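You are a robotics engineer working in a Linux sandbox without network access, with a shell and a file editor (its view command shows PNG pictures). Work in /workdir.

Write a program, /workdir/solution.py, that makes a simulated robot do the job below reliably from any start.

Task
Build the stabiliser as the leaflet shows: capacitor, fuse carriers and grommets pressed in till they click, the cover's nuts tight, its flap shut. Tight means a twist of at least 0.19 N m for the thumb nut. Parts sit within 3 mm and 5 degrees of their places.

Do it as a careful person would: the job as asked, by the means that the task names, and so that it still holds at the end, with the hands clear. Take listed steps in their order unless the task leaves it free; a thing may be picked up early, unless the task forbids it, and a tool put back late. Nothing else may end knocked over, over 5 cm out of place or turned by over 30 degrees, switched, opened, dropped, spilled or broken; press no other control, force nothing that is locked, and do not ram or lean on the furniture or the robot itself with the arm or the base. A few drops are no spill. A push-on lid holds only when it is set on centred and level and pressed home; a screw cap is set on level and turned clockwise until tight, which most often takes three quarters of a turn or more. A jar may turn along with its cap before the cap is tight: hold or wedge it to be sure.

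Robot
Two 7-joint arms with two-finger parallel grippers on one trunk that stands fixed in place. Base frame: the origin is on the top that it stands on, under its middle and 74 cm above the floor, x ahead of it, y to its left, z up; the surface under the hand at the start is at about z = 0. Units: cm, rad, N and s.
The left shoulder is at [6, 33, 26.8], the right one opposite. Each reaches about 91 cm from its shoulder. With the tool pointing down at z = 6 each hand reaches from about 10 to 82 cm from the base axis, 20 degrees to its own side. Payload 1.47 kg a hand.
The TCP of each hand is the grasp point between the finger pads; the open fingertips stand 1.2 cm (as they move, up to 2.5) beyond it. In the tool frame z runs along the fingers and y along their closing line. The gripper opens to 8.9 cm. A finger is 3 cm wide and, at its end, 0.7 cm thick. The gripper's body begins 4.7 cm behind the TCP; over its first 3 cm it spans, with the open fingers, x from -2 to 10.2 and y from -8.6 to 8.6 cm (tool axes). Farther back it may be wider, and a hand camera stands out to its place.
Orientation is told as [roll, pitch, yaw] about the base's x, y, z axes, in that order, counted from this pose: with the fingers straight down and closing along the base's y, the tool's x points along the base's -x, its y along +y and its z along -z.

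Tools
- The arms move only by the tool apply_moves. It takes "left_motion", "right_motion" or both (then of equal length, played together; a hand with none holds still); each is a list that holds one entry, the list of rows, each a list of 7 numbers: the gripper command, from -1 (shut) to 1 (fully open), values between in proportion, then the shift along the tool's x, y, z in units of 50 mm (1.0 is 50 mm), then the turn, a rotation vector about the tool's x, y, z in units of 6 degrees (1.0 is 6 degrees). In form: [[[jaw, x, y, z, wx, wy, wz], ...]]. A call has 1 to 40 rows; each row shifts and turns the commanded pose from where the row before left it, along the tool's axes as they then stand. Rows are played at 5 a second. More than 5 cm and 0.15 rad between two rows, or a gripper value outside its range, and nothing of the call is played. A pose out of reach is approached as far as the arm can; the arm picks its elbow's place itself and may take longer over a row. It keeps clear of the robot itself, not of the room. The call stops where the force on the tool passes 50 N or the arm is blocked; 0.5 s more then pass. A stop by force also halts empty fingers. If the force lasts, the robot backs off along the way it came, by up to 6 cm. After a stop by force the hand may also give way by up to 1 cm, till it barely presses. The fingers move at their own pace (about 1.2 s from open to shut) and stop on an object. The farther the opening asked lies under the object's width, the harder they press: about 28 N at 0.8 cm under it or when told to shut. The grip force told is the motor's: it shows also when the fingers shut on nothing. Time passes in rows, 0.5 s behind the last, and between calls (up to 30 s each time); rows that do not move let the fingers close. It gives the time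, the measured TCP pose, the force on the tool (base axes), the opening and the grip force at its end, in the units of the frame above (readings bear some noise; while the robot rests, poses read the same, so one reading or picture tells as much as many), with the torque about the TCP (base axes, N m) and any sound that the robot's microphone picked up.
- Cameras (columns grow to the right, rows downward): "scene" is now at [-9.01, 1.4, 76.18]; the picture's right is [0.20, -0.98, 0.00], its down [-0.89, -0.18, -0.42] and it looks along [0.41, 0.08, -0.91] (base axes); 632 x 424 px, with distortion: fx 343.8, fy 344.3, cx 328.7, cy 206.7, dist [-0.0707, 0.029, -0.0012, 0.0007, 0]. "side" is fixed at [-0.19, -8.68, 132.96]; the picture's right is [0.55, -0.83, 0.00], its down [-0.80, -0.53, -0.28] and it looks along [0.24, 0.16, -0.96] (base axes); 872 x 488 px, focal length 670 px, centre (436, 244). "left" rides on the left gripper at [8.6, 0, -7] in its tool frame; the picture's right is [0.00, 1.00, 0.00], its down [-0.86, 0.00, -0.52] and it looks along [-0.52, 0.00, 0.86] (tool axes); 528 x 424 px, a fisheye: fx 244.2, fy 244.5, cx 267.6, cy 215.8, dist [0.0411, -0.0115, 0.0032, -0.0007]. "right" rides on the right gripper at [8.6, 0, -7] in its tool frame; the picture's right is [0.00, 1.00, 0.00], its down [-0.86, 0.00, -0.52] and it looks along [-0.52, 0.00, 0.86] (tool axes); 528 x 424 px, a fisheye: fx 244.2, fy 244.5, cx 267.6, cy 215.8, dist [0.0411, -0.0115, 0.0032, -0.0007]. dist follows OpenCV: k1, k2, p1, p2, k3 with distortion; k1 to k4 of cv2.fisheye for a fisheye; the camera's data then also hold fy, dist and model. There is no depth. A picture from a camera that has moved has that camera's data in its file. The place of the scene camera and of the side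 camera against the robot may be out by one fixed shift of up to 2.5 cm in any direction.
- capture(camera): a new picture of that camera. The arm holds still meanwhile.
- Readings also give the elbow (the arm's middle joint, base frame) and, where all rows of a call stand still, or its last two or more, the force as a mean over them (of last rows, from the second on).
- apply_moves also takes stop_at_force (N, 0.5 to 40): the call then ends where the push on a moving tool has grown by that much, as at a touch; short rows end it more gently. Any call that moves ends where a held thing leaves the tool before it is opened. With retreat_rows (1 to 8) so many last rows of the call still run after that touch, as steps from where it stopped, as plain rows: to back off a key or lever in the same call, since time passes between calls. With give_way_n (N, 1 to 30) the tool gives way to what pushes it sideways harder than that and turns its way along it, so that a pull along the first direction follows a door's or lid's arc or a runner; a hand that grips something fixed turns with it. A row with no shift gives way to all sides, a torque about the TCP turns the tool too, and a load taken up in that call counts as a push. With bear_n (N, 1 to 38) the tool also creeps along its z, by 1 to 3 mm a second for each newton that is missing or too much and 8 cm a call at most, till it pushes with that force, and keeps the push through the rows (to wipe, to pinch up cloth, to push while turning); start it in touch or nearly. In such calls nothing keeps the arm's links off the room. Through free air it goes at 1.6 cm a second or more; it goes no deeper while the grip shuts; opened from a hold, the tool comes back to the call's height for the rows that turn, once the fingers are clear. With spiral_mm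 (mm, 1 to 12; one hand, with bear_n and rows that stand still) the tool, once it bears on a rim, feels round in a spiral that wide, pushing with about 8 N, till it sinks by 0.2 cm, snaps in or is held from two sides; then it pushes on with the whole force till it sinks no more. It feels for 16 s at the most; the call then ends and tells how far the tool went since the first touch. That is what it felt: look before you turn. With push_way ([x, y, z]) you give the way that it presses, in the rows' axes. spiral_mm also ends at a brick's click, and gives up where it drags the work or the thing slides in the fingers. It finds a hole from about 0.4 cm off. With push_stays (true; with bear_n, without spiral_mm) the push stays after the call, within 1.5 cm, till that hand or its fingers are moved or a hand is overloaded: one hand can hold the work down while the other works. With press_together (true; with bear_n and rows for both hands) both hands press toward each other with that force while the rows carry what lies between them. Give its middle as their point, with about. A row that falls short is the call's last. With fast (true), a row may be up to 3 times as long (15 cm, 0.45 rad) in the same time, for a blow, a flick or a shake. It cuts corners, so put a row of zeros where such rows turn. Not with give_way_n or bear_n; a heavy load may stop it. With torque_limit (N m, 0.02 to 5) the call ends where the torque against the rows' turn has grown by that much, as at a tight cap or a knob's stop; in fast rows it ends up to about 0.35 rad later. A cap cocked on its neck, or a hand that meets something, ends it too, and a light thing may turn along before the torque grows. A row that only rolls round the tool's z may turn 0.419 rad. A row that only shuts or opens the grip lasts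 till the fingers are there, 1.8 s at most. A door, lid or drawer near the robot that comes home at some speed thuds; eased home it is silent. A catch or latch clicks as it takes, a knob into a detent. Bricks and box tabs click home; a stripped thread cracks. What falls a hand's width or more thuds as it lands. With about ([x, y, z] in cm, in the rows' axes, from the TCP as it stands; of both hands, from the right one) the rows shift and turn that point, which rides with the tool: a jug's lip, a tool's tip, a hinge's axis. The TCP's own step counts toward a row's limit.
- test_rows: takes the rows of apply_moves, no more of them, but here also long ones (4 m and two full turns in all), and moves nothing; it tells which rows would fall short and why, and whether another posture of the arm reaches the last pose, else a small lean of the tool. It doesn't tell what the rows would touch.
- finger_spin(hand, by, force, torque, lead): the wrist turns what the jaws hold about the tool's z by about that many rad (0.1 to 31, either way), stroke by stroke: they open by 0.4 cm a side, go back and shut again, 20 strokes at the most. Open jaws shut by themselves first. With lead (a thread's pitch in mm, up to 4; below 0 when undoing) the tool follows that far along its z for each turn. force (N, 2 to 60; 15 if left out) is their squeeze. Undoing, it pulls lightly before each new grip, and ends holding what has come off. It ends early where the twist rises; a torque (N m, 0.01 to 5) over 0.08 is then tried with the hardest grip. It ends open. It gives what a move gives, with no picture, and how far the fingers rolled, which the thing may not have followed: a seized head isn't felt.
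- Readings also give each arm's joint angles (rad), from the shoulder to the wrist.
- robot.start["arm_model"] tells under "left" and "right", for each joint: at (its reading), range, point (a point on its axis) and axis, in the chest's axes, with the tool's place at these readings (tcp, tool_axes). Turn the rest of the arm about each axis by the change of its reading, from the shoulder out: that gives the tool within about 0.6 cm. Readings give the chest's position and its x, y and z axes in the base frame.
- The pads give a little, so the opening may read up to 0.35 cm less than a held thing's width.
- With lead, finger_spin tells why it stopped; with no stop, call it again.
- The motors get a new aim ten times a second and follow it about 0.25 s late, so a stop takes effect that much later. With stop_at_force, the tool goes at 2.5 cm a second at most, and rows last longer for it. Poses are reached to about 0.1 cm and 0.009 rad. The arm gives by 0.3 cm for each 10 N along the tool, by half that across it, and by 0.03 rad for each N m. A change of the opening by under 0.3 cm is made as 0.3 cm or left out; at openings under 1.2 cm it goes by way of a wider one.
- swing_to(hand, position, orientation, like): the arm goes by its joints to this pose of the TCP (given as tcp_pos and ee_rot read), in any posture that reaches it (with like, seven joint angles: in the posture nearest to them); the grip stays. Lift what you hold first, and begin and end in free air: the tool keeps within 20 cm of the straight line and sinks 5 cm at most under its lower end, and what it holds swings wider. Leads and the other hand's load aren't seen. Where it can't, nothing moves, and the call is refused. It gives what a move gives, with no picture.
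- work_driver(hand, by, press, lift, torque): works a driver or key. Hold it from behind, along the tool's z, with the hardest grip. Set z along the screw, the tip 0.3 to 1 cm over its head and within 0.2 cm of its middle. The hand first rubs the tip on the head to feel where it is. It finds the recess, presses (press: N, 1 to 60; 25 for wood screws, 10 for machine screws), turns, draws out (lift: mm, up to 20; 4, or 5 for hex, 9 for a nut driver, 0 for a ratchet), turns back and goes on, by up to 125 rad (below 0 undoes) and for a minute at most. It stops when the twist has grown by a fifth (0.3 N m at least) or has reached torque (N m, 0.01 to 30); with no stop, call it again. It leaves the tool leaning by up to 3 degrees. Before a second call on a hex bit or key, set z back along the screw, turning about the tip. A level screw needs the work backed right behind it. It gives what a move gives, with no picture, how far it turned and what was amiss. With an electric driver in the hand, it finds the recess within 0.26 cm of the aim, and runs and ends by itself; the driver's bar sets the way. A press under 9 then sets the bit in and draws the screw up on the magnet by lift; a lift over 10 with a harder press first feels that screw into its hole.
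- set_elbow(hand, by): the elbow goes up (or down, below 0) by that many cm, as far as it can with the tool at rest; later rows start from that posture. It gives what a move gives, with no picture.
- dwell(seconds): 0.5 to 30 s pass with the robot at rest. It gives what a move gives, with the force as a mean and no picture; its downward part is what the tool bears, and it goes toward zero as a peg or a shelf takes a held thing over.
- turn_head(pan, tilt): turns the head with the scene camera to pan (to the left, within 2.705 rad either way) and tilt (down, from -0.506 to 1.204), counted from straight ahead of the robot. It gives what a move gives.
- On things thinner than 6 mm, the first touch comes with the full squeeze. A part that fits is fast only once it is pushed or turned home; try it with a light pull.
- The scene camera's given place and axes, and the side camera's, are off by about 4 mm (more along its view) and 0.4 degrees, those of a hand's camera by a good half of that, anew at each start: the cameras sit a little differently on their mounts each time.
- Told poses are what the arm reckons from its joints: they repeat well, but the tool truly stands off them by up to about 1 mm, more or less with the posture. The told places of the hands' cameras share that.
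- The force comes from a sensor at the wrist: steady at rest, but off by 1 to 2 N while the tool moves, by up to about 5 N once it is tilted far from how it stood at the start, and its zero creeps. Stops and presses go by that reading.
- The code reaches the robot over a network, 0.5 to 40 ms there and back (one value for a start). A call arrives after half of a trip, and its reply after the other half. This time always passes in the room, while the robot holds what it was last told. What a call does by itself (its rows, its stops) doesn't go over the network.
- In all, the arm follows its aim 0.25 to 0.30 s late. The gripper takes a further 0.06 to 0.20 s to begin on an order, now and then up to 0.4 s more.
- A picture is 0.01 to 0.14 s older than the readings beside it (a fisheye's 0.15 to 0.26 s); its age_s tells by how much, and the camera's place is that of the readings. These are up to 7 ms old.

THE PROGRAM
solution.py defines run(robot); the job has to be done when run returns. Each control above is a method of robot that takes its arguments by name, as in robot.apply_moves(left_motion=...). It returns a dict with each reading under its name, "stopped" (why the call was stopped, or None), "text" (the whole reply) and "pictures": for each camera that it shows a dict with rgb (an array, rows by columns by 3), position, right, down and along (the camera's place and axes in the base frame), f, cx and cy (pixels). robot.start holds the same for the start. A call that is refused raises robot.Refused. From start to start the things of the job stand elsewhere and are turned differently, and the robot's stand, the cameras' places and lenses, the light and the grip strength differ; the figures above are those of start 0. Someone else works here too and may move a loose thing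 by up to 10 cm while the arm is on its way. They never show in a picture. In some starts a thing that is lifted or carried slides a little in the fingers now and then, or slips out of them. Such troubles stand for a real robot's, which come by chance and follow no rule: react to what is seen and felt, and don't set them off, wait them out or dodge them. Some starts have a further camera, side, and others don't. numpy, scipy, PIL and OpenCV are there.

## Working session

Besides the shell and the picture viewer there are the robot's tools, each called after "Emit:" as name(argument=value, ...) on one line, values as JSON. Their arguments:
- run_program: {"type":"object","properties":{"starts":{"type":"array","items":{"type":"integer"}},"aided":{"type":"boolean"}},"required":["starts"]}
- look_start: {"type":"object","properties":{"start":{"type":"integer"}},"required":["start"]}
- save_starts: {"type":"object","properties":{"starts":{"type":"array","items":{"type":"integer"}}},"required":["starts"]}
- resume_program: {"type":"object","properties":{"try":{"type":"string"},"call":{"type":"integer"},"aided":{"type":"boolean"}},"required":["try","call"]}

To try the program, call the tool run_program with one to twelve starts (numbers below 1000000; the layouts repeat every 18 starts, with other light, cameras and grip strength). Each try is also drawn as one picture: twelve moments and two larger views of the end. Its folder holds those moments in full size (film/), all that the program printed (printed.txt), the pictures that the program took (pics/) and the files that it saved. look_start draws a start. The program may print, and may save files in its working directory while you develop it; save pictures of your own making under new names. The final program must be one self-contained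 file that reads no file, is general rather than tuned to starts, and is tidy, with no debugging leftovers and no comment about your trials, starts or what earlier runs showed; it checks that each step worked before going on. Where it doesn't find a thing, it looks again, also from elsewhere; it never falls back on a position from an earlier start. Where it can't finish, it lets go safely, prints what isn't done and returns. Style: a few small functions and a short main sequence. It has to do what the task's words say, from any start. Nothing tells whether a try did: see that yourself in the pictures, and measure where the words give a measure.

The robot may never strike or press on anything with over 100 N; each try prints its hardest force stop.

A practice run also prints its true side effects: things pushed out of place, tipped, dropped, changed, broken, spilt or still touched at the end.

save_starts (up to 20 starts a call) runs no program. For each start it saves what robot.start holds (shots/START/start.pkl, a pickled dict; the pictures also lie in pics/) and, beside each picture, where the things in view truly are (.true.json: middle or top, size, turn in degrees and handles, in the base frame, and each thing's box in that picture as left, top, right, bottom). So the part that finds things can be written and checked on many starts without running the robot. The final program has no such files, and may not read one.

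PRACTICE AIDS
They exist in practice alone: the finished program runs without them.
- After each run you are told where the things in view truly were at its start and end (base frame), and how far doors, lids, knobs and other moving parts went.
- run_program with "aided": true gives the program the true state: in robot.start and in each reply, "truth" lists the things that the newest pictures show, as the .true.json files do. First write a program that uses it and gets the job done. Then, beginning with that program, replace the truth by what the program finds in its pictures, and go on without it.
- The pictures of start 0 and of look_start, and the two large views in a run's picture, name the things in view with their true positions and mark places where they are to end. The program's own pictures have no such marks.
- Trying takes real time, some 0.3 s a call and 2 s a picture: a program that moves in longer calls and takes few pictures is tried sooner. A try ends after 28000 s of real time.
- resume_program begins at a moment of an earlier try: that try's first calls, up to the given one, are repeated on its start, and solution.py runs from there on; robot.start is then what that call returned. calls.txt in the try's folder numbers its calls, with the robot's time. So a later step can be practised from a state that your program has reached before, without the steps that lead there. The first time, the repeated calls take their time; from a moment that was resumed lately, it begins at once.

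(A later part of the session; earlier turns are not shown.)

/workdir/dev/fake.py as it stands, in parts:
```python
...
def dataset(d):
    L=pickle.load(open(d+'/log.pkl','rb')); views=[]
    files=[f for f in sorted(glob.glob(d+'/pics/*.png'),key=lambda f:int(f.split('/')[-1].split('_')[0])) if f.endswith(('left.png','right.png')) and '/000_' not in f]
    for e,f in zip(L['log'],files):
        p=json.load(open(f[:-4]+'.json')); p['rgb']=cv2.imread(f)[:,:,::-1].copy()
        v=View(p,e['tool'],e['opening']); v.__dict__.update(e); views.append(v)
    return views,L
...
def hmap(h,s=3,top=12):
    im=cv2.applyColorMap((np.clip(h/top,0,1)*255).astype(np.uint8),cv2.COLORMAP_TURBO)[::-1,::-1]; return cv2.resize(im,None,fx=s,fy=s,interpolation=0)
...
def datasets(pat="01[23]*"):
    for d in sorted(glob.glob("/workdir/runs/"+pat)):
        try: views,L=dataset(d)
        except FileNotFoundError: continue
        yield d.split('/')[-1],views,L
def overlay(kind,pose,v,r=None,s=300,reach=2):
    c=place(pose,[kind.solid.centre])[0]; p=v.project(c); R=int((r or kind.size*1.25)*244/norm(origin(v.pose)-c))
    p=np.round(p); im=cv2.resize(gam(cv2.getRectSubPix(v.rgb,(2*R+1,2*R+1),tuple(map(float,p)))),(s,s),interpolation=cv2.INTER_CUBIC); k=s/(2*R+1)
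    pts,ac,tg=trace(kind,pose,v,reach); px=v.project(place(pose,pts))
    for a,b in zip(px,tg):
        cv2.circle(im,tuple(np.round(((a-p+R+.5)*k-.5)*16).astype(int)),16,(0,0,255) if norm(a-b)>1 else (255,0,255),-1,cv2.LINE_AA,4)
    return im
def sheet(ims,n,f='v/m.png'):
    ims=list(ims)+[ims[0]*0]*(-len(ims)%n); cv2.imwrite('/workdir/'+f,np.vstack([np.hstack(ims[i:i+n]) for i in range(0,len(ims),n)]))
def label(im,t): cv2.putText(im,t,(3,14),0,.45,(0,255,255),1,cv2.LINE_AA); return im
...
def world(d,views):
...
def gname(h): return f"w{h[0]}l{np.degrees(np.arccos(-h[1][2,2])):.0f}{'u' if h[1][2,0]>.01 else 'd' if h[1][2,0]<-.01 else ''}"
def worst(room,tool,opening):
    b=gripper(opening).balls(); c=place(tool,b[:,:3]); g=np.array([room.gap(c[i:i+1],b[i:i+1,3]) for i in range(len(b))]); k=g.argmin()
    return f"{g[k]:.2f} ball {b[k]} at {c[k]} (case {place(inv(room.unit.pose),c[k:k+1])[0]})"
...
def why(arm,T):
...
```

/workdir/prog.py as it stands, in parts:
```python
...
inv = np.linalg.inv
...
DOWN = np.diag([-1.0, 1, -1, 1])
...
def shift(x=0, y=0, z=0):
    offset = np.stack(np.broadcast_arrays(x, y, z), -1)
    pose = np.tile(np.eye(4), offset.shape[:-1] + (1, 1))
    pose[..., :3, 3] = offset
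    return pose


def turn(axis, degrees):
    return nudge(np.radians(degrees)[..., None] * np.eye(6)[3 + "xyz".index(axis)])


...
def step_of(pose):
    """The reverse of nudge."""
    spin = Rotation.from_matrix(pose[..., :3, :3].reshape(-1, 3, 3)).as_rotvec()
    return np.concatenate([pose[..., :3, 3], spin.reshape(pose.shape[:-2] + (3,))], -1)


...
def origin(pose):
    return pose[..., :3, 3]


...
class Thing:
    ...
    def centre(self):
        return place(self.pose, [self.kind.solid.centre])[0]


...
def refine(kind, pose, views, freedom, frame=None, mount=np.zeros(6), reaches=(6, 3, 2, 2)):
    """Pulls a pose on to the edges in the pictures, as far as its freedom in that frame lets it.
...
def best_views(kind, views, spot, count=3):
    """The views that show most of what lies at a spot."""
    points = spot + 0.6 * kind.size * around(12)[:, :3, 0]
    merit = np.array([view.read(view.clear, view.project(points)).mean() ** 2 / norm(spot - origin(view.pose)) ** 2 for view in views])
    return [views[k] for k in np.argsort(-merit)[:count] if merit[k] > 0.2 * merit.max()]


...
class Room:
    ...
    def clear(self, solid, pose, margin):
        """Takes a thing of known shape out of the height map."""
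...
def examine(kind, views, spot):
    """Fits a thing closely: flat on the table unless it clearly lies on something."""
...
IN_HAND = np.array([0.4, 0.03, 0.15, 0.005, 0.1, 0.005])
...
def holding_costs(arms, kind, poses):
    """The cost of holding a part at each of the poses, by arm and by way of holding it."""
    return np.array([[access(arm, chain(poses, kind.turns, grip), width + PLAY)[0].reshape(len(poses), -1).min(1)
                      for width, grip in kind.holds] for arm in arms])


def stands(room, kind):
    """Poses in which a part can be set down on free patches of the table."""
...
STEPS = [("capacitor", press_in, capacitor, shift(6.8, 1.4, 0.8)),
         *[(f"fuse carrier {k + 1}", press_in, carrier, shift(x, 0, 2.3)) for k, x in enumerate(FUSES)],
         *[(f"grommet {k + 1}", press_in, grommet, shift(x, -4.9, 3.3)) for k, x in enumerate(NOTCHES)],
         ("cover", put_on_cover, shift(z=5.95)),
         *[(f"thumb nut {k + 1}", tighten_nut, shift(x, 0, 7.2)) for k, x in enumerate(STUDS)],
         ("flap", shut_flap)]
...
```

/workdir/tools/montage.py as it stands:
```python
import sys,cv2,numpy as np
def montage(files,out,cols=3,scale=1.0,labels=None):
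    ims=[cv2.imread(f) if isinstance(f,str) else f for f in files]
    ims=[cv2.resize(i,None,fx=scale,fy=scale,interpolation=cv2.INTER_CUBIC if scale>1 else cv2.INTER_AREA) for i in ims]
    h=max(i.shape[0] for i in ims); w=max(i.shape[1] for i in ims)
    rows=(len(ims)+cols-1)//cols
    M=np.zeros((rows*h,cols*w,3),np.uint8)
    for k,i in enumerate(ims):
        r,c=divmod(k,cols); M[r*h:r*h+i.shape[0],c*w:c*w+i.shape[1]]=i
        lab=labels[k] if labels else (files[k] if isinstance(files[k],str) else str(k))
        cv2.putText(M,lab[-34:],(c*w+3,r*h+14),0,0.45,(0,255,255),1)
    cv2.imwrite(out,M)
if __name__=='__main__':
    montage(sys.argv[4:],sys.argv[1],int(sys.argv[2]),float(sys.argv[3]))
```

```bash
cd /workdir; grep -E "^==|TROUBLE|OFFER|leant|STOP|REFUSED|refine|choose|heard|finge" runs/014_start4/log.txt | cut -c1-210
```

```text
== STEP press_in capacitor call 4 cpu 1
  refine [0.1s] case c=[32.43  5.7   4.1 ] yaw=3.2 up=[-0.  0.  1.] share=0.57 moved=[-0.06 -0.05  0.  ] [ 0.  0. -1.] truth [32.3, 5.6, 4.1] yaw 4.0 tilt 0
  refine [0.1s] case c=[32.32  5.55  4.1 ] yaw=3.4 up=[0. 0. 1.] share=0.78 moved=[-0.11 -0.15  0.  ] [ 0.  -0.   0.1] truth [32.3, 5.6, 4.1] yaw 4.0 tilt 0 mount=[-0.12 -0.14 -0.11 -0.35  0.13  0.13]
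  refine [0.1s] case c=[32.29  5.71  4.1 ] yaw=3.7 up=[0. 0. 1.] share=0.84 moved=[-0.03  0.15  0.  ] [0.  0.  0.4] truth [32.3, 5.6, 4.1] yaw 4.0 tilt 0 mount=[-0.08 -0.09  0.37 -0.25 -0.1  -0.02]
  refine [0.0s] capacitor c=[27.9  33.39  2.25] yaw=-10.4 up=[-0. -0.  1.] share=0.77 moved=[0.02 0.04 0.  ] [-0.   0.   2.3] truth [27.9, 33.4, 2.3] yaw -177.0 tilt 0
  choose [0.9s] 1.7 right w2.76 lean20 cam-0.3 ; 1.8 right w2.76 lean0 cam0.0 ; 1.8 right w2.76 lean0 cam0.0 ; 2.1 right w2.76 lean20 cam0.3 
  refine [0.0s] capacitor c=[27.9  33.37  2.25] yaw=-10.8 up=[-0. -0.  1.] share=0.77 moved=[-0.   -0.02 -0.  ] [-0.   0.  -0.4] truth [27.9, 33.4, 2.3] yaw -177.0 tilt 0
  TROUBLE Trouble the fingers missed the capacitor < ['pick', 'fetch', 'press_in']
  refine [0.1s] case c=[32.43  5.65  4.1 ] yaw=3.5 up=[0. 0. 1.] share=0.67 moved=[-0.04 -0.06 -0.  ] [ 0.  -0.  -0.5] truth [32.3, 5.6, 4.1] yaw 4.0 tilt 0
  refine [0.0s] capacitor c=[26.31 39.69  2.25] yaw=-2.3 up=[0. 0. 1.] share=0.60 moved=[-0.02 -0.   -0.  ] [ 0.  -0.   5.5] truth [26.4, 39.6, 2.3] yaw 180.0 tilt 0
  choose [1.0s] 2.2 right w2.76 lean20 cam0.3 ; 2.2 right w2.76 lean20 cam-0.3 ; 2.4 left w2.76 lean20 cam-0.3 ; 3.1 left w2.76 lean20 cam0.3 
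  refine [0.1s] capacitor c=[26.35 39.65  2.25] yaw=4.1 up=[ 0. -0.  1.] share=0.60 moved=[ 0.04 -0.03 -0.  ] [-0.  -0.   6.5] truth [26.4, 39.6, 2.3] yaw 180.0 tilt 0
  refine [0.0s] capacitor c=[36.69  7.45 12.1 ] yaw=-116.6 up=[-0.   -0.01  1.  ] share=0.54 moved=[ 0.08 -0.1  -0.05] [ 0.5 -0.5  0.1] truth [36.6, 7.3, 12.0] yaw 59.0 tilt 0
  refine [0.0s] case c=[32.3   5.71  4.1 ] yaw=2.9 up=[0. 0. 1.] share=0.84 moved=[-0.13  0.07 -0.  ] [-0.  -0.  -0.6] truth [32.3, 5.6, 4.1] yaw 4.0 tilt 0
#100 apply r t=188.9 p=[38.4, 7.52, 6.08] F=[-0.6, -0.5, 1.3] w=2.74  {'stop_at_force': 22} STOP stopped in row 26 (right hand): the force on the tool changed by as mu 
  OFFER short 0.23
  refine [0.0s] capacitor c=[36.79  7.54 12.32] yaw=-116.6 up=[ 0.   -0.02  1.  ] share=0.48 moved=[ 0.2  -0.05 -0.17] [ 0.3 -0.4 -0. ] truth [36.6, 7.3, 12.0] yaw 59.0 tilt 1
  refine [0.0s] case c=[32.29  5.71  4.1 ] yaw=3.4 up=[0. 0. 1.] share=0.83 moved=[-0.01 -0.    0.  ] [-0.  -0.   0.5] truth [32.3, 5.6, 4.1] yaw 3.0 tilt 0
#106 apply r t=201.7 p=[38.33, 7.38, 5.93] F=[1.6, 2.0, 0.2] w=2.74  {'stop_at_force': 22} STOP stopped in row 25 (right hand): the force on the tool changed by as mu ['heard: snap']
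  OFFER short 0.31
== STEP press_in fuse carrier call 108 cpu 17
  refine [0.0s] fuse carrier c=[34.29 31.85  0.97] yaw=168.7 up=[-1. -0.  0.] share=0.64 moved=[ 0.01  0.04 -0.  ] [ 0.   0.  -0.3] truth [34.3, 31.8, 1.0] yaw 0.0 tilt 90
  choose [2.3s] 8.1 right w4.6 lean90 cam1.0 [29.   18.27  0.97]; 8.5 right w4.6 lean70 cam0.9 [29.   18.27  0.97]; 8.7 right w3.47 lean90 cam-0.0 [29.   18.27  0.97]; 9.1 right w3.47 lean90 cam0.0 [29.   18.27
  refine [0.0s] fuse carrier c=[34.28 31.85  0.97] yaw=24.2 up=[-1. -0. -0.] share=0.68 moved=[-0.01 -0.   -0.  ] [ 0. -0. -0.] truth [34.3, 31.8, 1.0] yaw 0.0 tilt 90
  refine [0.0s] fuse carrier c=[29.01 19.4   7.43] yaw=-92.4 up=[-1.    0.   -0.06] share=0.70 moved=[-0.51 -0.01  0.57] [-0.1 -3.4  0.2] truth [29.0, 19.9, 8.0] yaw -86.0 tilt 90
#122 apply r t=234.2 p=[29.02, 21.06, 2.69] F=[-0.2, -0.5, 0.3] w=4.61  {'stop_at_force': 3} STOP stopped in row 16 (right hand): the force on the tool changed by as mu 
  refine [0.0s] fuse carrier c=[29.04 20.18  0.97] yaw=-91.2 up=[-1.  0. -0.] share=0.43 moved=[-0.03 -0.15 -0.  ] [-0.   0.  -1.1] truth [29.1, 20.5, 1.0] yaw 90.0 tilt 90
  choose [0.6s] 4.7 left w4.6 lean35 cam-0.6 ; 5.9 left w4.6 lean45 cam-0.7 
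  refine [0.0s] fuse carrier c=[29.08 20.44  0.97] yaw=137.7 up=[-1.  0.  0.] share=0.45 moved=[0.04 0.26 0.  ] [ 0.   0.  -0.4] truth [29.1, 20.5, 1.0] yaw 90.0 tilt 90
  refine [0.0s] fuse carrier c=[32.76  5.64 12.96] yaw=3.0 up=[-0.   -0.01  1.  ] share=0.79 moved=[ 0.02 -0.06  0.15] [0.3 0.4 0.1] truth [32.7, 5.7, 13.1] yaw 3.0 tilt 0
  refine [0.0s] case c=[32.26  5.49  4.1 ] yaw=3.0 up=[0. 0. 1.] share=0.77 moved=[-0.03 -0.22 -0.  ] [ 0.  -0.  -0.4] truth [32.3, 5.6, 4.1] yaw 3.0 tilt 0
#141 apply l t=277.2 p=[28.44, 5.29, 6.26] F=[0.2, 0.4, 0.7] w=4.61  {'stop_at_force': 22} STOP stopped in row 27 (left hand): the force on the tool changed by as muc ['heard: snap']
  OFFER short -0.16
== STEP press_in fuse carrier call 143 cpu 25
  refine [0.0s] fuse carrier c=[42.43 -4.11  0.97] yaw=89.5 up=[-1. -0.  0.] share=0.40 moved=[ 0.05  0.13 -0.  ] [ 0.  -0.   1.2] truth [42.4, -4.1, 1.0] yaw -77.0 tilt 90
  choose [2.2s] 9.2 right w4.6 lean90 cam1.0 [29.   18.27  0.97]; 9.4 left w4.6 lean110 cam0.9 [29.   18.27  0.97]; 9.6 left w4.6 lean90 cam1.0 [ 15.77 -10.77   0.97]; 9.8 right w4.6 lean110 cam0.9 [29.   18.27
  refine [0.0s] fuse carrier c=[42.52 -4.07  0.97] yaw=48.6 up=[-1. -0.  0.] share=0.49 moved=[ 0.09  0.04 -0.  ] [-0.  -0.  -0.3] truth [42.4, -4.1, 1.0] yaw -77.0 tilt 90
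  refine [0.0s] fuse carrier c=[28.98 19.6   7.42] yaw=92.6 up=[-1.    0.    0.08] share=0.80 moved=[-0.5  -0.    0.46] [ 0.   4.6 -0. ] truth [29.0, 20.0, 7.9] yaw 149.0 tilt 90
#162 apply r t=315.7 p=[29.02, 21.1, 2.68] F=[0.3, -0.3, 0.3] w=4.61  {'stop_at_force': 3} STOP stopped in row 15 (right hand): the force on the tool changed by as mu 
  refine [0.0s] fuse carrier c=[28.9  20.45  0.97] yaw=51.6 up=[-1. -0.  0.] share=0.56 moved=[-0.06  0.01  0.  ] [ 0.  -0.  -0.3] truth [29.0, 20.5, 1.0] yaw 90.0 tilt 90
  choose [0.6s] 5.8 left w4.6 lean35 cam-0.6 
  refine [0.0s] fuse carrier c=[28.97 20.44  0.97] yaw=54.1 up=[-1. -0.  0.] share=0.48 moved=[ 0.07 -0.01  0.  ] [ 0.  -0.   0.2] truth [29.0, 20.5, 1.0] yaw 90.0 tilt 90
  refine [0.0s] fuse carrier c=[28.78  5.2  12.9 ] yaw=2.9 up=[-0.02 -0.01  1.  ] share=0.74 moved=[-0.08 -0.04  0.17] [ 0.3  1.1 -0. ] truth [28.6, 5.2, 13.0] yaw 3.0 tilt 1
  refine [0.0s] case c=[32.19  5.41  4.1 ] yaw=3.2 up=[0. 0. 1.] share=0.74 moved=[-0.07 -0.08 -0.  ] [-0.   0.   0.2] truth [32.3, 5.6, 4.1] yaw 3.0 tilt 0
#181 apply l t=358.6 p=[24.4, 5.05, 6.28] F=[0.6, 0.9, 1.1] w=4.61  {'stop_at_force': 22} STOP stopped in row 27 (left hand): the force on the tool changed by as muc ['heard: snap']
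  OFFER short -0.09
== STEP press_in grommet call 183 cpu 33
  refine [0.0s] grommet c=[20.8  27.75  1.2 ] yaw=52.6 up=[-0.  0.  1.] share=0.74 moved=[-0.02  0.01  0.  ] [-0.   0.   1.4] truth [20.8, 27.7, 1.2] yaw 51.0 tilt 0
  choose [0.7s] 1.7 right w1.27 lean20 cam-0.3 ; 2.2 right w1.27 lean20 cam0.3 ; 3.7 left w1.27 lean33 cam0.5 ; 5.0 left w1.27 lean45 cam0.7 
  TROUBLE NoWay the arm finds no free way < ['route', 'travel', 'first_of']
  TROUBLE NoWay the arm finds no free way < ['route', 'travel', 'first_of']
  refine [0.0s] grommet c=[20.81 27.71  1.2 ] yaw=53.0 up=[-0. -0.  1.] share=0.58 moved=[ 0.   -0.04  0.  ] [-0.   0.   0.4] truth [20.8, 27.7, 1.2] yaw 51.0 tilt 0
#195 swing_to REFUSED it found no way there; nothing moved {'position': array([30.71,  0.42, 15.49]), 'like': array([ 1.24, -0.2 , -0.12,  2.57, -0.89,  0.74,  1.85])}
  TROUBLE NoWay the arm cannot swing there < ['swing', 'travel', 'first_of']
  TROUBLE NoWay no arm can get there < ['first_of', 'carry', 'offer']
  refine [0.0s] grommet c=[ 16.93 -12.07   8.33] yaw=0.3 up=[ 0.01 -0.01  1.  ] share=0.38 moved=[ 0.09 -0.04 -0.06] [ 0.3 -0.5 -0. ] truth [17.0, -12.0, 8.2] yaw 0.0 tilt 1
#200 apply l t=400.5 p=[18.35, -11.97, 3.26] F=[-0.1, 0.3, 0.6] w=1.3  {'stop_at_force': 3} STOP stopped in row 12 (left hand): the force on the tool changed by as muc 
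  refine [0.1s] case c=[32.28  5.66  4.1 ] yaw=3.3 up=[ 0. -0.  1.] share=0.60 moved=[ 0.04 -0.02  0.  ] [-0.  -0.  -0.6] truth [32.3, 5.6, 4.1] yaw 3.0 tilt 0
  TROUBLE NoWay the arm finds no free way < ['route', 'travel', 'first_of']
  refine [0.0s] grommet c=[44.6  35.04  1.2 ] yaw=-104.2 up=[0. 0. 1.] share=0.78 moved=[-0.06 -0.02 -0.  ] [-0.   0.  -0.8] truth [44.7, 34.9, 1.2] yaw -104.0 tilt 0
  choose [0.5s] 0.5 left w1.27 lean0 cam0.0 ; 0.5 left w1.27 lean0 cam0.0 ; 2.3 left w1.27 lean20 cam-0.3 ; 3.0 left w1.27 lean20 cam0.3 
  refine [0.0s] grommet c=[44.66 35.03  1.2 ] yaw=-104.7 up=[0. 0. 1.] share=0.74 moved=[ 0.05 -0.01 -0.  ] [-0.   0.  -0.5] truth [44.7, 34.9, 1.2] yaw -104.0 tilt 0
  refine [0.0s] grommet c=[31.88  0.82 13.33] yaw=-176.4 up=[ 0.05 -0.01  1.  ] share=0.44 moved=[-0.03 -0.07  0.12] [ 0.3 -2.8 -0.2] truth [31.9, 0.7, 13.5] yaw -176.0 tilt 0
  refine [0.0s] case c=[32.32  5.56  4.1 ] yaw=3.3 up=[ 0. -0.  1.] share=0.73 moved=[ 0.04 -0.11 -0.  ] [-0. -0. -0.] truth [32.3, 5.6, 4.1] yaw 3.0 tilt 0
#243 apply l t=474.1 p=[34.16, 0.78, 9.41] F=[-1.1, 2.7, 3.4] w=1.3  {'stop_at_force': 22} STOP stopped in row 13 (left hand): the force on the tool changed by as muc 
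  OFFER short 2.79
  refine [0.0s] grommet c=[31.88  0.86 13.29] yaw=-176.5 up=[ 0.03 -0.    1.  ] share=0.44 moved=[-0.05 -0.    0.05] [ 0.1  1.1 -0. ] truth [31.9, 0.8, 13.5] yaw -177.0 tilt 0
  refine [0.0s] case c=[32.33  5.61  4.1 ] yaw=3.3 up=[ 0. -0.  1.] share=0.79 moved=[ 0.01  0.05 -0.  ] [-0. -0. -0.] truth [32.3, 5.6, 4.1] yaw 3.0 tilt 0
#249 apply l t=486.7 p=[34.0, 0.82, 6.48] F=[0.1, 2.3, -0.3] w=1.3  {'stop_at_force': 22} STOP stopped in row 26 (left hand): the force on the tool changed by as muc ['heard: snap']
  OFFER short -0.19
== STEP press_in grommet call 251 cpu 45
  refine [0.0s] grommet c=[ 17.07 -12.04   1.2 ] yaw=-0.2 up=[ 0. -0.  1.] share=0.78 moved=[-0.02 -0.01 -0.  ] [-0.  -0.  -0.6] truth [17.1, -12.0, 1.2] yaw 0.0 tilt 0
  choose [0.6s] 0.2 left w1.27 lean0 cam0.0 ; 0.2 left w1.27 lean0 cam0.0 ; 1.4 left w1.27 lean20 cam0.3 ; 2.3 left w1.27 lean33 cam0.5 
  refine [0.0s] grommet c=[ 17.07 -12.01   1.2 ] yaw=-0.9 up=[ 0. -0.  1.] share=0.72 moved=[-0.    0.03 -0.  ] [-0.  -0.  -0.6] truth [17.1, -12.0, 1.2] yaw 0.0 tilt 0
  refine [0.0s] grommet c=[40.62  1.05 13.22] yaw=3.3 up=[0.03 0.   1.  ] share=0.55 moved=[-0.08 -0.05  0.16] [ 0.2 -1.6 -0.1] truth [40.5, 1.1, 13.5] yaw 3.0 tilt 1
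  refine [0.0s] case c=[32.2   5.18  4.1 ] yaw=3.3 up=[ 0. -0.  1.] share=0.85 moved=[-0.15 -0.17 -0.  ] [-0.  0. -0.] truth [32.3, 5.6, 4.1] yaw 3.0 tilt 0
  OFFER short -0.12
  refine [0.0s] grommet c=[40.75  1.1  13.2 ] yaw=2.7 up=[0.07 0.01 1.  ] share=0.64 moved=[0.09 0.03 0.03] [ 0.  -2.6  0.1] truth [40.6, 1.1, 13.5] yaw 3.0 tilt 0
  refine [0.0s] case c=[32.28  5.22  4.1 ] yaw=3.0 up=[ 0. -0.  1.] share=0.92 moved=[0.08 0.04 0.  ] [-0.   0.  -0.3] truth [32.2, 5.5, 4.1] yaw 3.0 tilt 0
#272 apply l t=533.1 p=[38.62, 0.93, 6.46] F=[0.7, 1.3, -0.5] w=1.33  {'stop_at_force': 22} STOP stopped in row 26 (left hand): the force on the tool changed by as muc ['heard: snap']
  OFFER short -0.22
== STEP put_on_cover  call 274 cpu 48
  refine [0.1s] cover c=[ 45.02 -30.54   3.43] yaw=142.3 up=[ 0.   -0.02  1.  ] share=0.79 moved=[ 0.16 -0.08 -0.66] [ 1.4 -2.6  0.4] truth [45.4, -29.9, 2.1] yaw 52.0 tilt 0
  choose [0.5s] 0.8 left w1.08 lean20 cam-0.3 ; 1.1 right w1.08 lean0 cam0.0 ; 1.1 right w1.08 lean0 cam0.0 ; 1.2 left w1.08 lean20 cam0.3 
  refine [0.1s] cover c=[ 44.94 -30.42   3.53] yaw=142.4 up=[ 0. -0.  1.] share=0.74 moved=[-0.08  0.12  0.11] [-0.9  0.5  0.1] truth [45.4, -29.9, 2.1] yaw 52.0 tilt 0
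  refine [0.0s] cover c=[31.91 13.59 18.6 ] yaw=2.3 up=[-0.   -0.01  1.  ] share=0.73 moved=[ 0.04 -0.08 -0.02] [-0.   0.2  0.5] truth [31.9, 12.9, 17.1] yaw -87.0 tilt 0
  refine [0.0s] case c=[32.2   5.24  4.1 ] yaw=2.9 up=[ 0. -0.  1.] share=0.58 moved=[-0.08  0.03 -0.  ] [-0.  -0.  -0.1] truth [32.3, 5.5, 4.1] yaw 3.0 tilt 0
#289 apply l t=569.1 p=[32.98, 5.05, 10.68] F=[0.1, 0.0, -2.4] w=1.08  {'stop_at_force': 6} STOP stopped in row 24 (left hand): the force on the tool changed by as muc 
  OFFER short -0.11
== STEP tighten_nut  call 291 cpu 51
  refine [0.2s] case c=[32.27  6.06  6.62] yaw=3.2 up=[-0.  0.  1.] share=0.82 moved=[ 0.06  0.06 -0.  ] [-0.   0.   0.1] truth [32.3, 5.5, 4.1] yaw 3.0 tilt 0
  refine [0.0s] thumb nut c=[ 37.38 -13.92   0.71] yaw=-11.6 up=[-0. -0.  1.] share=0.84 moved=[-0.02  0.01  0.  ] [-0.   0.  -7.8] truth [37.4, -13.9, 0.7] yaw 108.0 tilt 0
  choose [2.6s] 1.1 right w2.48 lean0 cam0.0 ; 1.1 right w2.48 lean0 cam0.0 ; 1.3 left w2.48 lean0 cam0.0 ; 1.3 left w2.48 lean0 cam0.0 
  refine [0.1s] thumb nut c=[ 37.38 -13.88   0.71] yaw=-11.1 up=[ 0. -0.  1.] share=0.80 moved=[-0.01  0.03  0.  ] [-0.  -0.   0.5] truth [37.4, -13.9, 0.7] yaw 108.0 tilt 0
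#320 apply r t=622.0 p=[37.35, -13.91, 2.94] F=[-0.1, -1.3, 0.5] w=3.49  {'stop_at_force': 8} STOP stopped in row 10 (right hand): the force on the tool changed by as mu 
  TROUBLE Trouble the fingers met something < ['pick', 'fetch', 'tighten_nut']
  refine [0.2s] case c=[32.23  6.06  6.63] yaw=3.8 up=[0. 0. 1.] share=0.64 moved=[-0.25 -0.13  0.  ] [ 0.  -0.  -0.1] truth [32.3, 5.5, 4.1] yaw 3.0 tilt 0
  refine [0.0s] thumb nut c=[ 37.41 -13.92   0.71] yaw=5.9 up=[0. 0. 1.] share=0.59 moved=[-0.02  0.07 -0.  ] [ 0.  -0.   5.8] truth [37.4, -13.9, 0.7] yaw 108.0 tilt 0
  choose [2.1s] 1.1 right w2.48 lean0 cam0.0 ; 1.1 right w2.48 lean0 cam0.0 ; 1.3 left w2.48 lean0 cam0.0 ; 1.3 left w2.48 lean0 cam0.0 
  refine [0.0s] thumb nut c=[ 37.39 -13.86   0.71] yaw=6.6 up=[ 0. -0.  1.] share=0.67 moved=[-0.02  0.06 -0.  ] [-0.  -0.   0.6] truth [37.4, -13.9, 0.7] yaw 108.0 tilt 0
  refine [0.0s] thumb nut c=[24.67  5.49 16.79] yaw=33.9 up=[-0.01  0.01  1.  ] share=0.90 moved=[-0.07 -0.01  0.12] [0.  0.9 0. ] truth [24.6, 5.4, 16.9] yaw 135.0 tilt 0
  refine [0.1s] case c=[32.26  6.11  6.63] yaw=3.4 up=[0. 0. 1.] share=0.77 moved=[ 0.03  0.05 -0.  ] [-0.   0.  -0.4] truth [32.3, 5.5, 4.1] yaw 3.0 tilt 0
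#358 apply r t=704.0 p=[22.67, 5.02, 10.29] F=[0.5, -0.5, 0.3] w=2.48  {'stop_at_force': 4} STOP stopped in row 21 (right hand): the force on the tool changed by as mu 
  OFFER short 0.19
#359 finge r t=769.0 p=[22.64, 5.07, 9.84] F=[0.3, -0.7, -0.2] w=3.71  {'by': 31, 'force': 15, 'torque': 0.3, 'lead': 1}  ['fingers rolled: 20.595', 'strokes: 7']
== STEP tighten_nut  call 361 cpu 71
  refine [0.0s] thumb nut c=[ 43.91 -15.3    0.71] yaw=38.3 up=[-0. -0.  1.] share=0.65 moved=[-0.    0.02 -0.  ] [-0.   0.   1.1] truth [43.8, -15.3, 0.7] yaw 62.0 tilt 0
  choose [2.6s] 0.9 right w2.48 lean0 cam0.0 ; 0.9 right w2.48 lean0 cam0.0 ; 1.0 left w2.48 lean0 cam0.0 ; 1.0 left w2.48 lean0 cam0.0 
  refine [0.0s] thumb nut c=[ 43.92 -15.25   0.71] yaw=40.3 up=[-0. -0.  1.] share=0.60 moved=[ 0.01  0.05 -0.  ] [-0. -0.  2.] truth [43.8, -15.3, 0.7] yaw 62.0 tilt 0
  refine [0.0s] thumb nut c=[40.57  4.58 16.85] yaw=63.4 up=[ 0.01 -0.    1.  ] share=0.63 moved=[-0.02 -0.03  0.05] [ 0.1  0.2 -0. ] truth [40.6, 4.5, 16.8] yaw 86.0 tilt 1
  refine [0.1s] case c=[32.22  6.09  6.63] yaw=3.2 up=[0. 0. 1.] share=0.93 moved=[-0.04 -0.02  0.  ] [ 0.  -0.  -0.2] truth [32.2, 5.5, 4.1] yaw 3.0 tilt 0
#376 apply r t=805.1 p=[41.91, 6.15, 10.37] F=[0.3, -0.9, 0.1] w=2.48  {'stop_at_force': 4} STOP stopped in row 20 (right hand): the force on the tool changed by as mu 
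  OFFER short 0.34
#377 finge r t=869.7 p=[41.9, 6.09, 10.11] F=[0.3, -0.2, -0.5] w=3.74  {'by': 31, 'force': 15, 'torque': 0.3, 'lead': 1}  ['fingers rolled: 19.024', 'strokes: 7']
== STEP shut_flap  call 379 cpu 77
#387 apply r t=893.1 p=[25.98, 5.23, 9.35] F=[0.1, -0.6, -0.2] w=0.0  {'stop_at_force': 10}  ['heard: click']
#388 apply r t=894.4 p=[26.02, 5.27, 9.15] F=[0.0, -1.0, 0.6] w=0.0  {'stop_at_force': 10} STOP stopped in row 2 (right hand): the force on the tool changed by as muc 
== END call 391 cpu 77
```

```bash
cd /workdir; f=runs/014_start4/log.txt; grep capture $f | tail -1; for r in "^#(4[7-9]|5[0-7]) " "^#(26[3-7]|31[6-9]|32[0-1]|18[4-9]|19[0-6]) "; do grep -E "$r" $f | cut -c1-190; echo; done; grep -E "^#?(100|106|266|320)\b" runs/014_start4/calls.txt | cut -c1-300; ls runs/014_start4 | head; head -c 600 runs/014_start4/printed.txt
```

```text
#373 capture right (1156s)
#47 capture right (105s)
#48 swing r t=81.7 p=[28.08, 29.64, 12.07] F=[0.2, -0.1, 0.0] w=8.89 dq=0.02 q=[ 1.2   0.6   0.02  1.6   0.13  0.7  -0.45]   
#49 capture right (112s)
#50 swing r t=86.3 p=[27.39, 34.41, 12.73] F=[0.3, 0.3, -0.1] w=8.89 dq=0.02 q=[ 1.27  1.05 -0.02  0.73  0.02  1.37  2.31]   
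#51 capture right (119s)
#52 swing r t=89.7 p=[28.48, 33.06, 12.08] F=[0.0, -0.4, 0.0] w=8.89 dq=0.01 q=[1.13 0.95 0.01 0.96 0.36 1.25 1.46]   
#53 capture right (126s)
#54 apply r t=91.3 p=[28.53, 33.17, 10.19] F=[-0.2, -0.4, -0.1] w=3.74    
#55 apply r t=94.2 p=[28.41, 33.1, 5.07] F=[0.1, -0.3, 0.0] w=3.74  {'stop_at_force': 8}  
#56 apply r t=95.9 p=[28.42, 33.1, 5.07] F=[0.0, -0.5, 0.1] w=0.0    
#57 apply r t=97.6 p=[28.41, 33.1, 5.06] F=[0.1, -0.2, 0.1] w=3.82    

#184 swing l t=365.3 p=[26.07, 30.87, 8.96] F=[-0.1, 0.1, 0.0] w=5.62 dq=0.01 q=[ 0.78 -0.4  -0.93  2.74 -0.08  1.14 -2.59]   
#185 capture left (482s)
#186 swing l t=372.9 p=[20.79, 19.78, 7.22] F=[0.2, 0.1, 0.2] w=5.62 dq=0.09 q=[ 1.09  0.    0.01  2.63 -0.35  1.25  2.91]   
#187 capture left (492s)
#188 swing l t=377.0 p=[33.95, 41.24, 50.04] F=[0.0, 0.0, 0.2] w=5.62 dq=0.01 q=[-0.29 -0.44  0.    1.66  0.    1.93  2.07]   
#189 swing l t=384.2 p=[21.55, 28.72, 10.22] F=[-0.1, 0.4, 0.2] w=5.62 dq=0.00 q=[-0.28 -0.55  0.06  2.95  0.4   1.25 -2.69]   
#190 capture left (507s)
#191 apply l t=385.8 p=[21.52, 28.74, 8.17] F=[-0.1, 0.1, 0.2] w=2.27    
#192 apply l t=388.5 p=[21.64, 28.73, 3.28] F=[-0.2, 0.2, 0.2] w=2.27  {'stop_at_force': 8}  
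#193 apply l t=390.0 p=[21.64, 28.73, 3.27] F=[-0.2, 0.1, 0.2] w=1.3    
#194 apply l t=391.9 p=[21.59, 28.69, 10.3] F=[0.1, 0.1, -0.1] w=1.3    
#195 swing_to REFUSED it found no way there; nothing moved {'position': array([30.71,  0.42, 15.49]), 'like': array([ 1.24, -0.2 , -0.12,  2.57, -0.89,  0.74,  1.85])}
#196 apply l t=393.7 p=[21.6, 28.69, 15.95] F=[-0.1, 0.1, -0.1] w=1.3    
#263 capture left (677s)
#264 apply l t=510.8 p=[38.4, 0.99, 15.75] F=[0.0, 0.3, 0.1] w=1.33    
#265 apply l t=513.8 p=[38.39, 1.02, 10.69] F=[0.2, 0.4, 0.0] w=1.3  {'stop_at_force': 8}  
#266 apply l t=520.1 p=[38.64, 0.99, 6.54] F=[-4.1, 5.9, 17.2] w=1.3  {'stop_at_force': 22}  
#267 apply l t=522.5 p=[38.33, 0.93, 14.85] F=[-0.1, 0.2, -0.2] w=1.3    
#316 capture right (839s)
#317 swing r t=617.6 p=[37.42, -13.91, 9.81] F=[0.4, -0.9, -0.5] w=5.62 dq=0.10 q=[ 0.45 -0.12  0.1   2.59  0.02  0.67 -0.05]   
#318 capture right (850s)
#319 apply r t=619.2 p=[37.35, -13.9, 7.8] F=[0.0, -0.7, -0.4] w=3.49    
#320 apply r t=622.0 p=[37.35, -13.91, 2.94] F=[-0.1, -1.3, 0.5] w=3.49  {'stop_at_force': 8} STOP stopped in row 10 (right hand): the force on the tool changed by as mu 
#321 apply r t=624.9 p=[37.22, -13.94, 16.04] F=[0.4, -0.6, -0.2] w=3.49    

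100 188.9 s apply_moves
106 201.7 s apply_moves
266 522.5 s apply_moves
320 624.9 s apply_moves
calls.txt
film
film.png
log.pkl
log.txt
pics
printed.txt
prog_used.py
solution.py
```

```bash
cd /workdir; cat >> dev/fake.py <<'E'
def runviews(d):
    views,L=dataset('/workdir/runs/'+d)
    return views,L
NAMED={k.name:k for k in (case,cover,capacitor,carrier,grommet,nut)}
E
cat > /tmp/t.py <<'E'
from fake import *
views,L=runviews('014_start4'); ims=[]
for v in views:
    if v.caller=='check_hold':
        k=NAMED[v.held[0]]; p0=v.tool@v.held[1]
        p,sh,_=refine(k,p0,[v],IN_HAND,v.tool,reaches=(9,6,3,2))
        if v.n in (98,103,270,264) or k is cover: continue
        ims.append(label(overlay(k,p0,v,s=250),f'{v.n} prior')); ims.append(label(overlay(k,p,v,s=250),f'{step_of(inv(v.tool)@p@inv(v.held[1]))[:3]}'))
sheet(ims[:20],4)
E
tools/py /tmp/t.py
```

```text
(no output)
```

View /workdir/v/m.png

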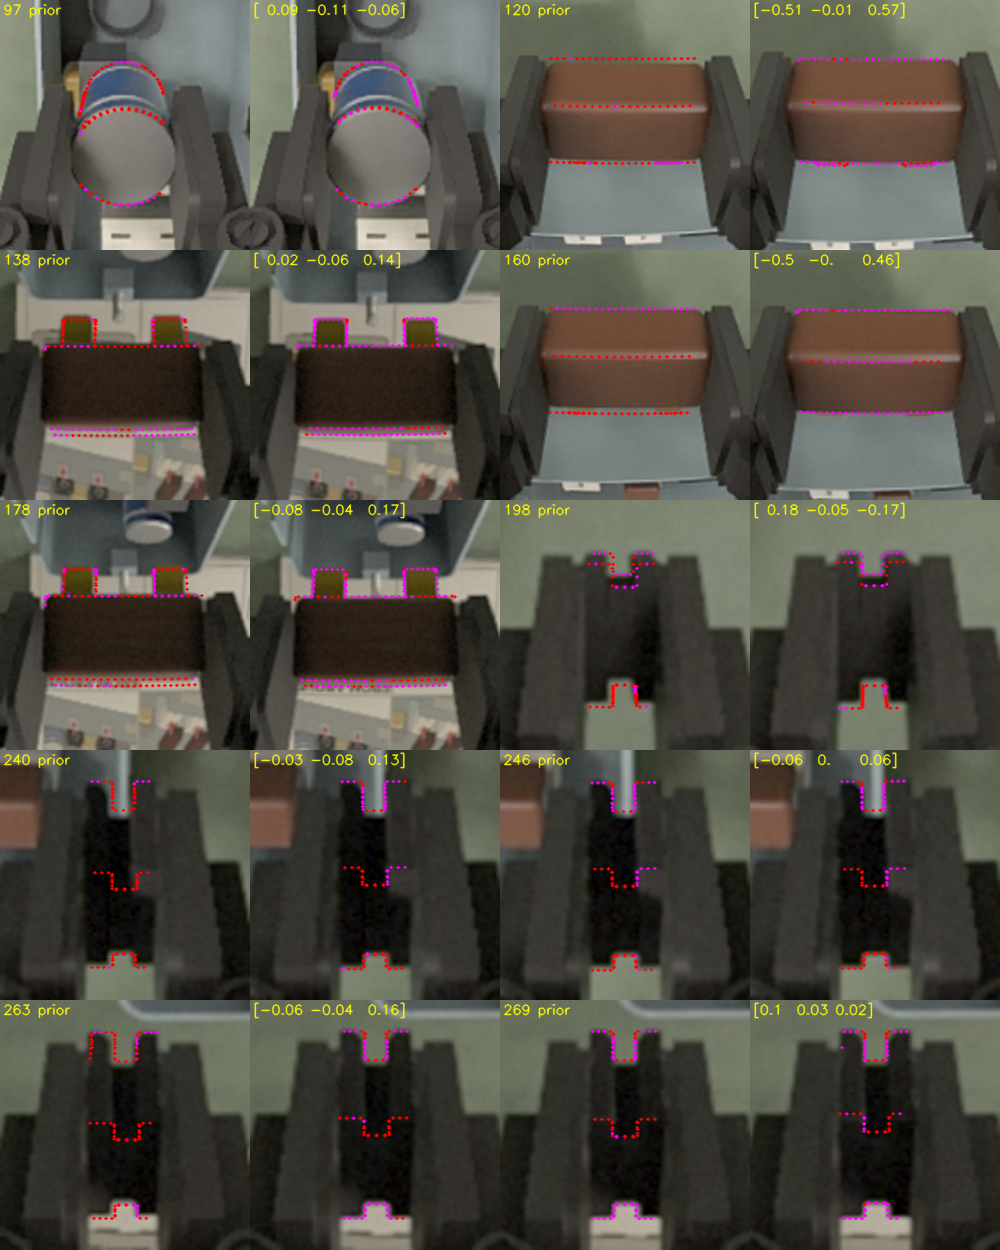

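```bash
cd /workdir && cat > /tmp/t.py <<'E'
from fake import *
ims=[]
for pat,kind,c in (('013_start24',nut,(57.6,-46.3)),('013_start26',carrier,(36.4,14.2)),('013_start27',nut,(39.8,-12.6)),('013_start28',carrier,(44,-18.7)),('013_start30',cover,(31.7,-33)),('013_start31',nut,(42.9,-42.8)),('012_start23',nut,(21.7,-45.9))):
  for d,views,L in datasets(pat):
    room,arms,sv=world(d,views); c=np.r_[c,kind.solid.centre[2]]
    th=examine(kind,best_views(kind,views,c,2),c); room.clear(kind.solid,th.pose,.9); print(d,kind.name,th.centre,th.pose[2,:3],room.right,room.back)
    seat={nut:STEPS[6][-1],cover:STEPS[5][-1],carrier:STEPS[1][-1]}[kind]
    for nm,P in(('pick',th.pose[None]),('seat',(room.unit.pose@seat)[None]),('stage',stands(room,kind))):
        H=holding_costs(arms,kind,P).min((0,2)); print('  ',nm,len(P),' '.join(f'{gname(h)}:{x:.1f}' for h,x in zip(kind.holds,H) if x<99))
    ims.append(hmap(room.height[:140,40:270],2))
sheet(ims,2)
E
tools/py /tmp/t.py
```

```text
013_start24 thumb nut [ 57.59 -46.32   0.71] [-0. -0.  1.] -99.0 79.6999999999999
   pick 1 w2.48l0:0.8 w2.48l0:0.8 w2.48l15u:1.1 w2.48l15d:0.9 w2.48l30u:1.3 w2.48l30d:1.0 w2.48l45u:1.7 w2.48l45d:2.2
   seat 1 w2.48l15u:2.7 w2.48l15d:1.5 w2.48l30u:1.6 w2.48l30d:1.1 w2.48l45u:1.8 w2.48l45d:0.9
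   stage 24 w2.48l0:0.9 w2.48l0:0.9 w2.48l15u:0.8 w2.48l15d:0.9 w2.48l30u:1.0 w2.48l30d:1.0 w2.48l45u:1.4 w2.48l45d:2.2
013_start26 fuse carrier [36.38 14.18  0.97] [-1. -0.  0.] -59.09999999999993 79.6999999999999
   pick 1 w4.6l35d:2.8 w4.6l45d:1.8 w4.6l57u:1.0 w4.6l57d:1.3 w4.6l70u:0.9 w4.6l70d:1.1 w4.6l90u:0.7 w4.6l90d:0.9 w4.6l110u:1.7 w4.6l110d:1.9
   seat 1 w4.6l0:0.2 w4.6l0:0.2 w4.6l20u:0.7 w4.6l20d:0.5 w2l45u:2.5 w2l45d:1.8
   stage 24 w4.6l35d:1.9 w4.6l45d:1.3 w4.6l57u:1.0 w4.6l57d:0.9 w4.6l70u:0.7 w4.6l70d:0.7 w4.6l90u:0.7 w4.6l90d:0.7 w4.6l110u:0.7 w4.6l110d:0.7 w4.6l123u:0.9 w4.6l123d:0.9 w4.6l135u:1.3 w3.47l90:0.9 w3.47l90:0.9
013_start27 thumb nut [ 39.78 -12.61   0.71] [-0.  0. -1.] -59.09999999999993 78.89999999999992
   pick 1 
   seat 1 w2.48l0:0.2 w2.48l0:0.2 w2.48l15u:0.3 w2.48l15d:0.3 w2.48l30u:0.5 w2.48l30d:0.5 w2.48l45u:0.8 w2.48l45d:0.9
   stage 24 w2.48l0:0.9 w2.48l0:0.9 w2.48l15u:0.8 w2.48l15d:0.9 w2.48l30u:1.0 w2.48l30d:1.0 w2.48l45u:1.4 w2.48l45d:2.2
013_start28 fuse carrier [ 44.07 -18.7    0.97] [-1. -0.  0.] -69.0999999999999 78.89999999999992
   pick 1 w4.6l90u:0.9 w4.6l90d:0.7 w4.6l110u:0.9 w4.6l110d:0.7 w4.6l123u:1.2 w4.6l135u:1.6 w3.47l90:1.0 w3.47l90:1.0
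   seat 1 w4.6l0:0.2 w4.6l0:0.2 w4.6l20u:1.2 w4.6l20d:1.0 w2l45u:1.2 w2l45d:1.0
   stage 24 w4.6l45d:1.8 w4.6l57u:0.9 w4.6l57d:0.8 w4.6l70u:0.7 w4.6l70d:0.6 w4.6l90u:0.7 w4.6l90d:0.7 w4.6l110u:0.6 w4.6l110d:0.7 w4.6l123u:0.8 w4.6l123d:0.9 w4.6l135u:1.5 w3.47l90:0.9 w3.47l90:0.9
013_start30 cover [ 30.88 -33.27   4.76] [0.04 0.13 0.99] -59.09999999999993 79.29999999999991
   pick 1 
   seat 1 w1.08l0:0.2 w1.08l0:0.3 w1.08l20u:0.3 w1.08l20d:0.5 w1.08l20d:0.4 w1.08l20u:0.7 w1.08l33d:0.8 w1.08l33u:1.0 w1.08l45d:1.1 w1.08l45u:1.3
   stage 8 w1.08l0:0.2 w1.08l0:0.2 w1.08l20u:0.4 w1.08l20d:0.5 w1.08l20d:0.5 w1.08l20u:0.4 w1.08l33d:0.6 w1.08l33u:0.6 w1.08l45d:0.9 w1.08l45u:0.9
013_start31 thumb nut [ 42.92 -42.81   0.71] [-0.  0. -1.] -54.29999999999995 74.09999999999994
   pick 1 
   seat 1 w2.48l0:0.2 w2.48l0:0.2 w2.48l15u:0.3 w2.48l15d:0.3 w2.48l30u:0.5 w2.48l30d:0.5 w2.48l45u:0.9 w2.48l45d:0.9
   stage 24 w2.48l0:0.9 w2.48l0:0.9 w2.48l15u:0.9 w2.48l15d:0.9 w2.48l30u:1.0 w2.48l30d:1.0 w2.48l45u:1.6 w2.48l45d:2.2
012_start23 thumb nut [ 21.67 -45.93   0.71] [-0.  0.  1.] -63.89999999999992 74.09999999999994
   pick 1 w2.48l15u:1.8 w2.48l15d:1.8 w2.48l30u:1.3 w2.48l30d:1.2 w2.48l45u:2.4 w2.48l45d:2.2
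   seat 1 w2.48l15u:1.1 w2.48l15d:1.1 w2.48l30u:1.0 w2.48l30d:0.7 w2.48l45u:0.9 w2.48l45d:0.9
   stage 24 w2.48l0:0.9 w2.48l0:0.9 w2.48l15u:0.9 w2.48l15d:0.9 w2.48l30u:1.0 w2.48l30d:1.0 w2.48l45u:1.4 w2.48l45d:2.2
```

```bash
cd /workdir && cat > /tmp/t.py <<'E'
from fake import *
for pat in ('012_start23','013_start24'):
  for d,views,L in datasets(pat):
    room,arms,sv=world(d,views); print([a.home for a in arms])
    for st in STEPS[6:8]:
        P=room.unit.pose@st[-1]; print(d,origin(P),holding_costs(arms,nut,P[None])[:,0,0])
        if np.isinf(holding_costs(arms,nut,P[None])[:,0,0]).all():
          for z in(0,):
            T=shift(*origin(P)[:2],10+z)@turn('z',180)@DOWN
            print(worst(room,T,3.5))
            for a in arms: why(a,T)
E
tools/py /tmp/t.py | cut -c1-150
```

```text
[array([-0.  , -0.48, -0.  ,  1.68,  0.  ,  1.94, -2.36]), array([ 0.  , -0.7 ,  0.  ,  1.81, -0.  ,  2.03, -2.36])]
012_start23 [15.51 17.35  7.2 ] [inf inf]
0.98 ball [ 0.69 -2.1   2.07  0.35] at [16.2  19.45  7.93] (case [-10.8   -1.84   7.93])
    left [ 1.02 -1.03 -0.   -3.12 -0.    1.01  1.02] slack -3.07 room/wall/other/self [ 3.   51.86 31.1   1.92]
    left [ 0.78 -1.06  0.36 -3.13  0.36  1.05  0.78] slack -3.08 room/wall/other/self [ 3.   53.1  31.09  0.62]
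    left [ 0.62 -1.12  0.58  3.14  0.57  1.13  0.62] slack 0.02 room/wall/other/self [ 3.   53.1  31.09  0.04]
    left [ 1.27 -1.06 -0.36 -3.13 -0.36  1.05  1.27] slack -3.08 room/wall/other/self [ 3.   49.61 31.1   1.91]
    left [ 1.43 -1.12 -0.58  3.14 -0.57  1.13  1.43] slack 0.02 room/wall/other/self [ 3.   48.25 31.1   2.01]
    right [1.38 0.3  0.   2.04 0.   0.79 1.38] slack 1.12 room/wall/other/self [ 2.88 23.9  -0.44 28.05]
    right [ 0.71  0.4   0.72  2.03 -0.36  0.84  1.63] slack 1.13 room/wall/other/self [ 3.   23.9  -0.44 23.4 ]
    right [ 2.06  0.4  -0.72  2.03  0.35  0.84  1.14] slack 0.99 room/wall/other/self [-2.93 20.79 -0.45 28.43]
    right [-0.86 -0.52  2.16  2.02  0.55  0.9   1.  ] slack 0.89 room/wall/other/self [-5.05 23.9  -0.45 23.97]
    right [-2.66 -0.52 -2.16  2.02 -0.55  0.9   1.77] slack 0.40 room/wall/other/self [ 3.   17.9  -0.44 27.81]
012_start23 [-2.93 12.24  7.2 ] [1.55  inf]
[array([ 0.  , -0.48,  0.  ,  1.68, -0.  ,  1.94, -2.36]), array([-0.39, -0.66, -0.  ,  1.79,  0.  ,  2.01,  1.96])]
013_start24 [  7.18 -18.05   7.2 ] [inf inf]
0.98 ball [-0.69  2.1   2.07  0.35] at [  6.49 -20.15   7.93] (case [-10.6   -1.96   7.93])
    left [ 1.55  0.3   0.    2.05 -0.    0.79  1.55] slack 1.11 room/wall/other/self [-2.01 59.14 -5.91 27.98]
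    left [ 0.87  0.39  0.73  2.04 -0.35  0.83  1.79] slack 1.12 room/wall/other/self [ 2.54 52.81 -5.91 23.28]
    left [ 2.23  0.39 -0.72  2.04  0.35  0.83  1.3 ] slack 0.83 room/wall/other/self [-6.42 63.26 -5.91 28.38]
    left [-0.69 -0.51  2.15  2.02  0.55  0.9   1.17] slack 0.90 room/wall/other/self [-8.07 62.47 -5.91 23.83]
    left [-2.5  -0.51 -2.15  2.02 -0.55  0.9   1.93] slack 0.55 room/wall/other/self [ 3.   49.31 -5.91 27.73]
    right [ 1.49 -1.36 -0.   -3.03 -0.    1.25  1.49] slack -2.98 room/wall/other/self [ 3.   30.98 30.77 -0.34]
    right [ 1.31 -1.38  0.32 -3.04  0.32  1.29  1.28] slack -2.99 room/wall/other/self [ 3.   31.2  30.77 -1.37]
    right [ 1.67 -1.38 -0.32 -3.04 -0.32  1.29  1.71] slack -2.99 room/wall/other/self [ 3.   31.76 30.77 -0.24]
    right [-1.34  1.43  2.63 -3.06 -0.52  1.36  1.85] slack -3.00 room/wall/other/self [ 3.   32.74 30.77 -1.22]
    right [-1.97  1.43 -2.63 -3.06  0.52  1.36  1.13] slack -3.00 room/wall/other/self [ 3.   31.94 30.77  1.4 ]
013_start24 [ 26.05 -14.86   7.2 ] [0.17 0.91]
```

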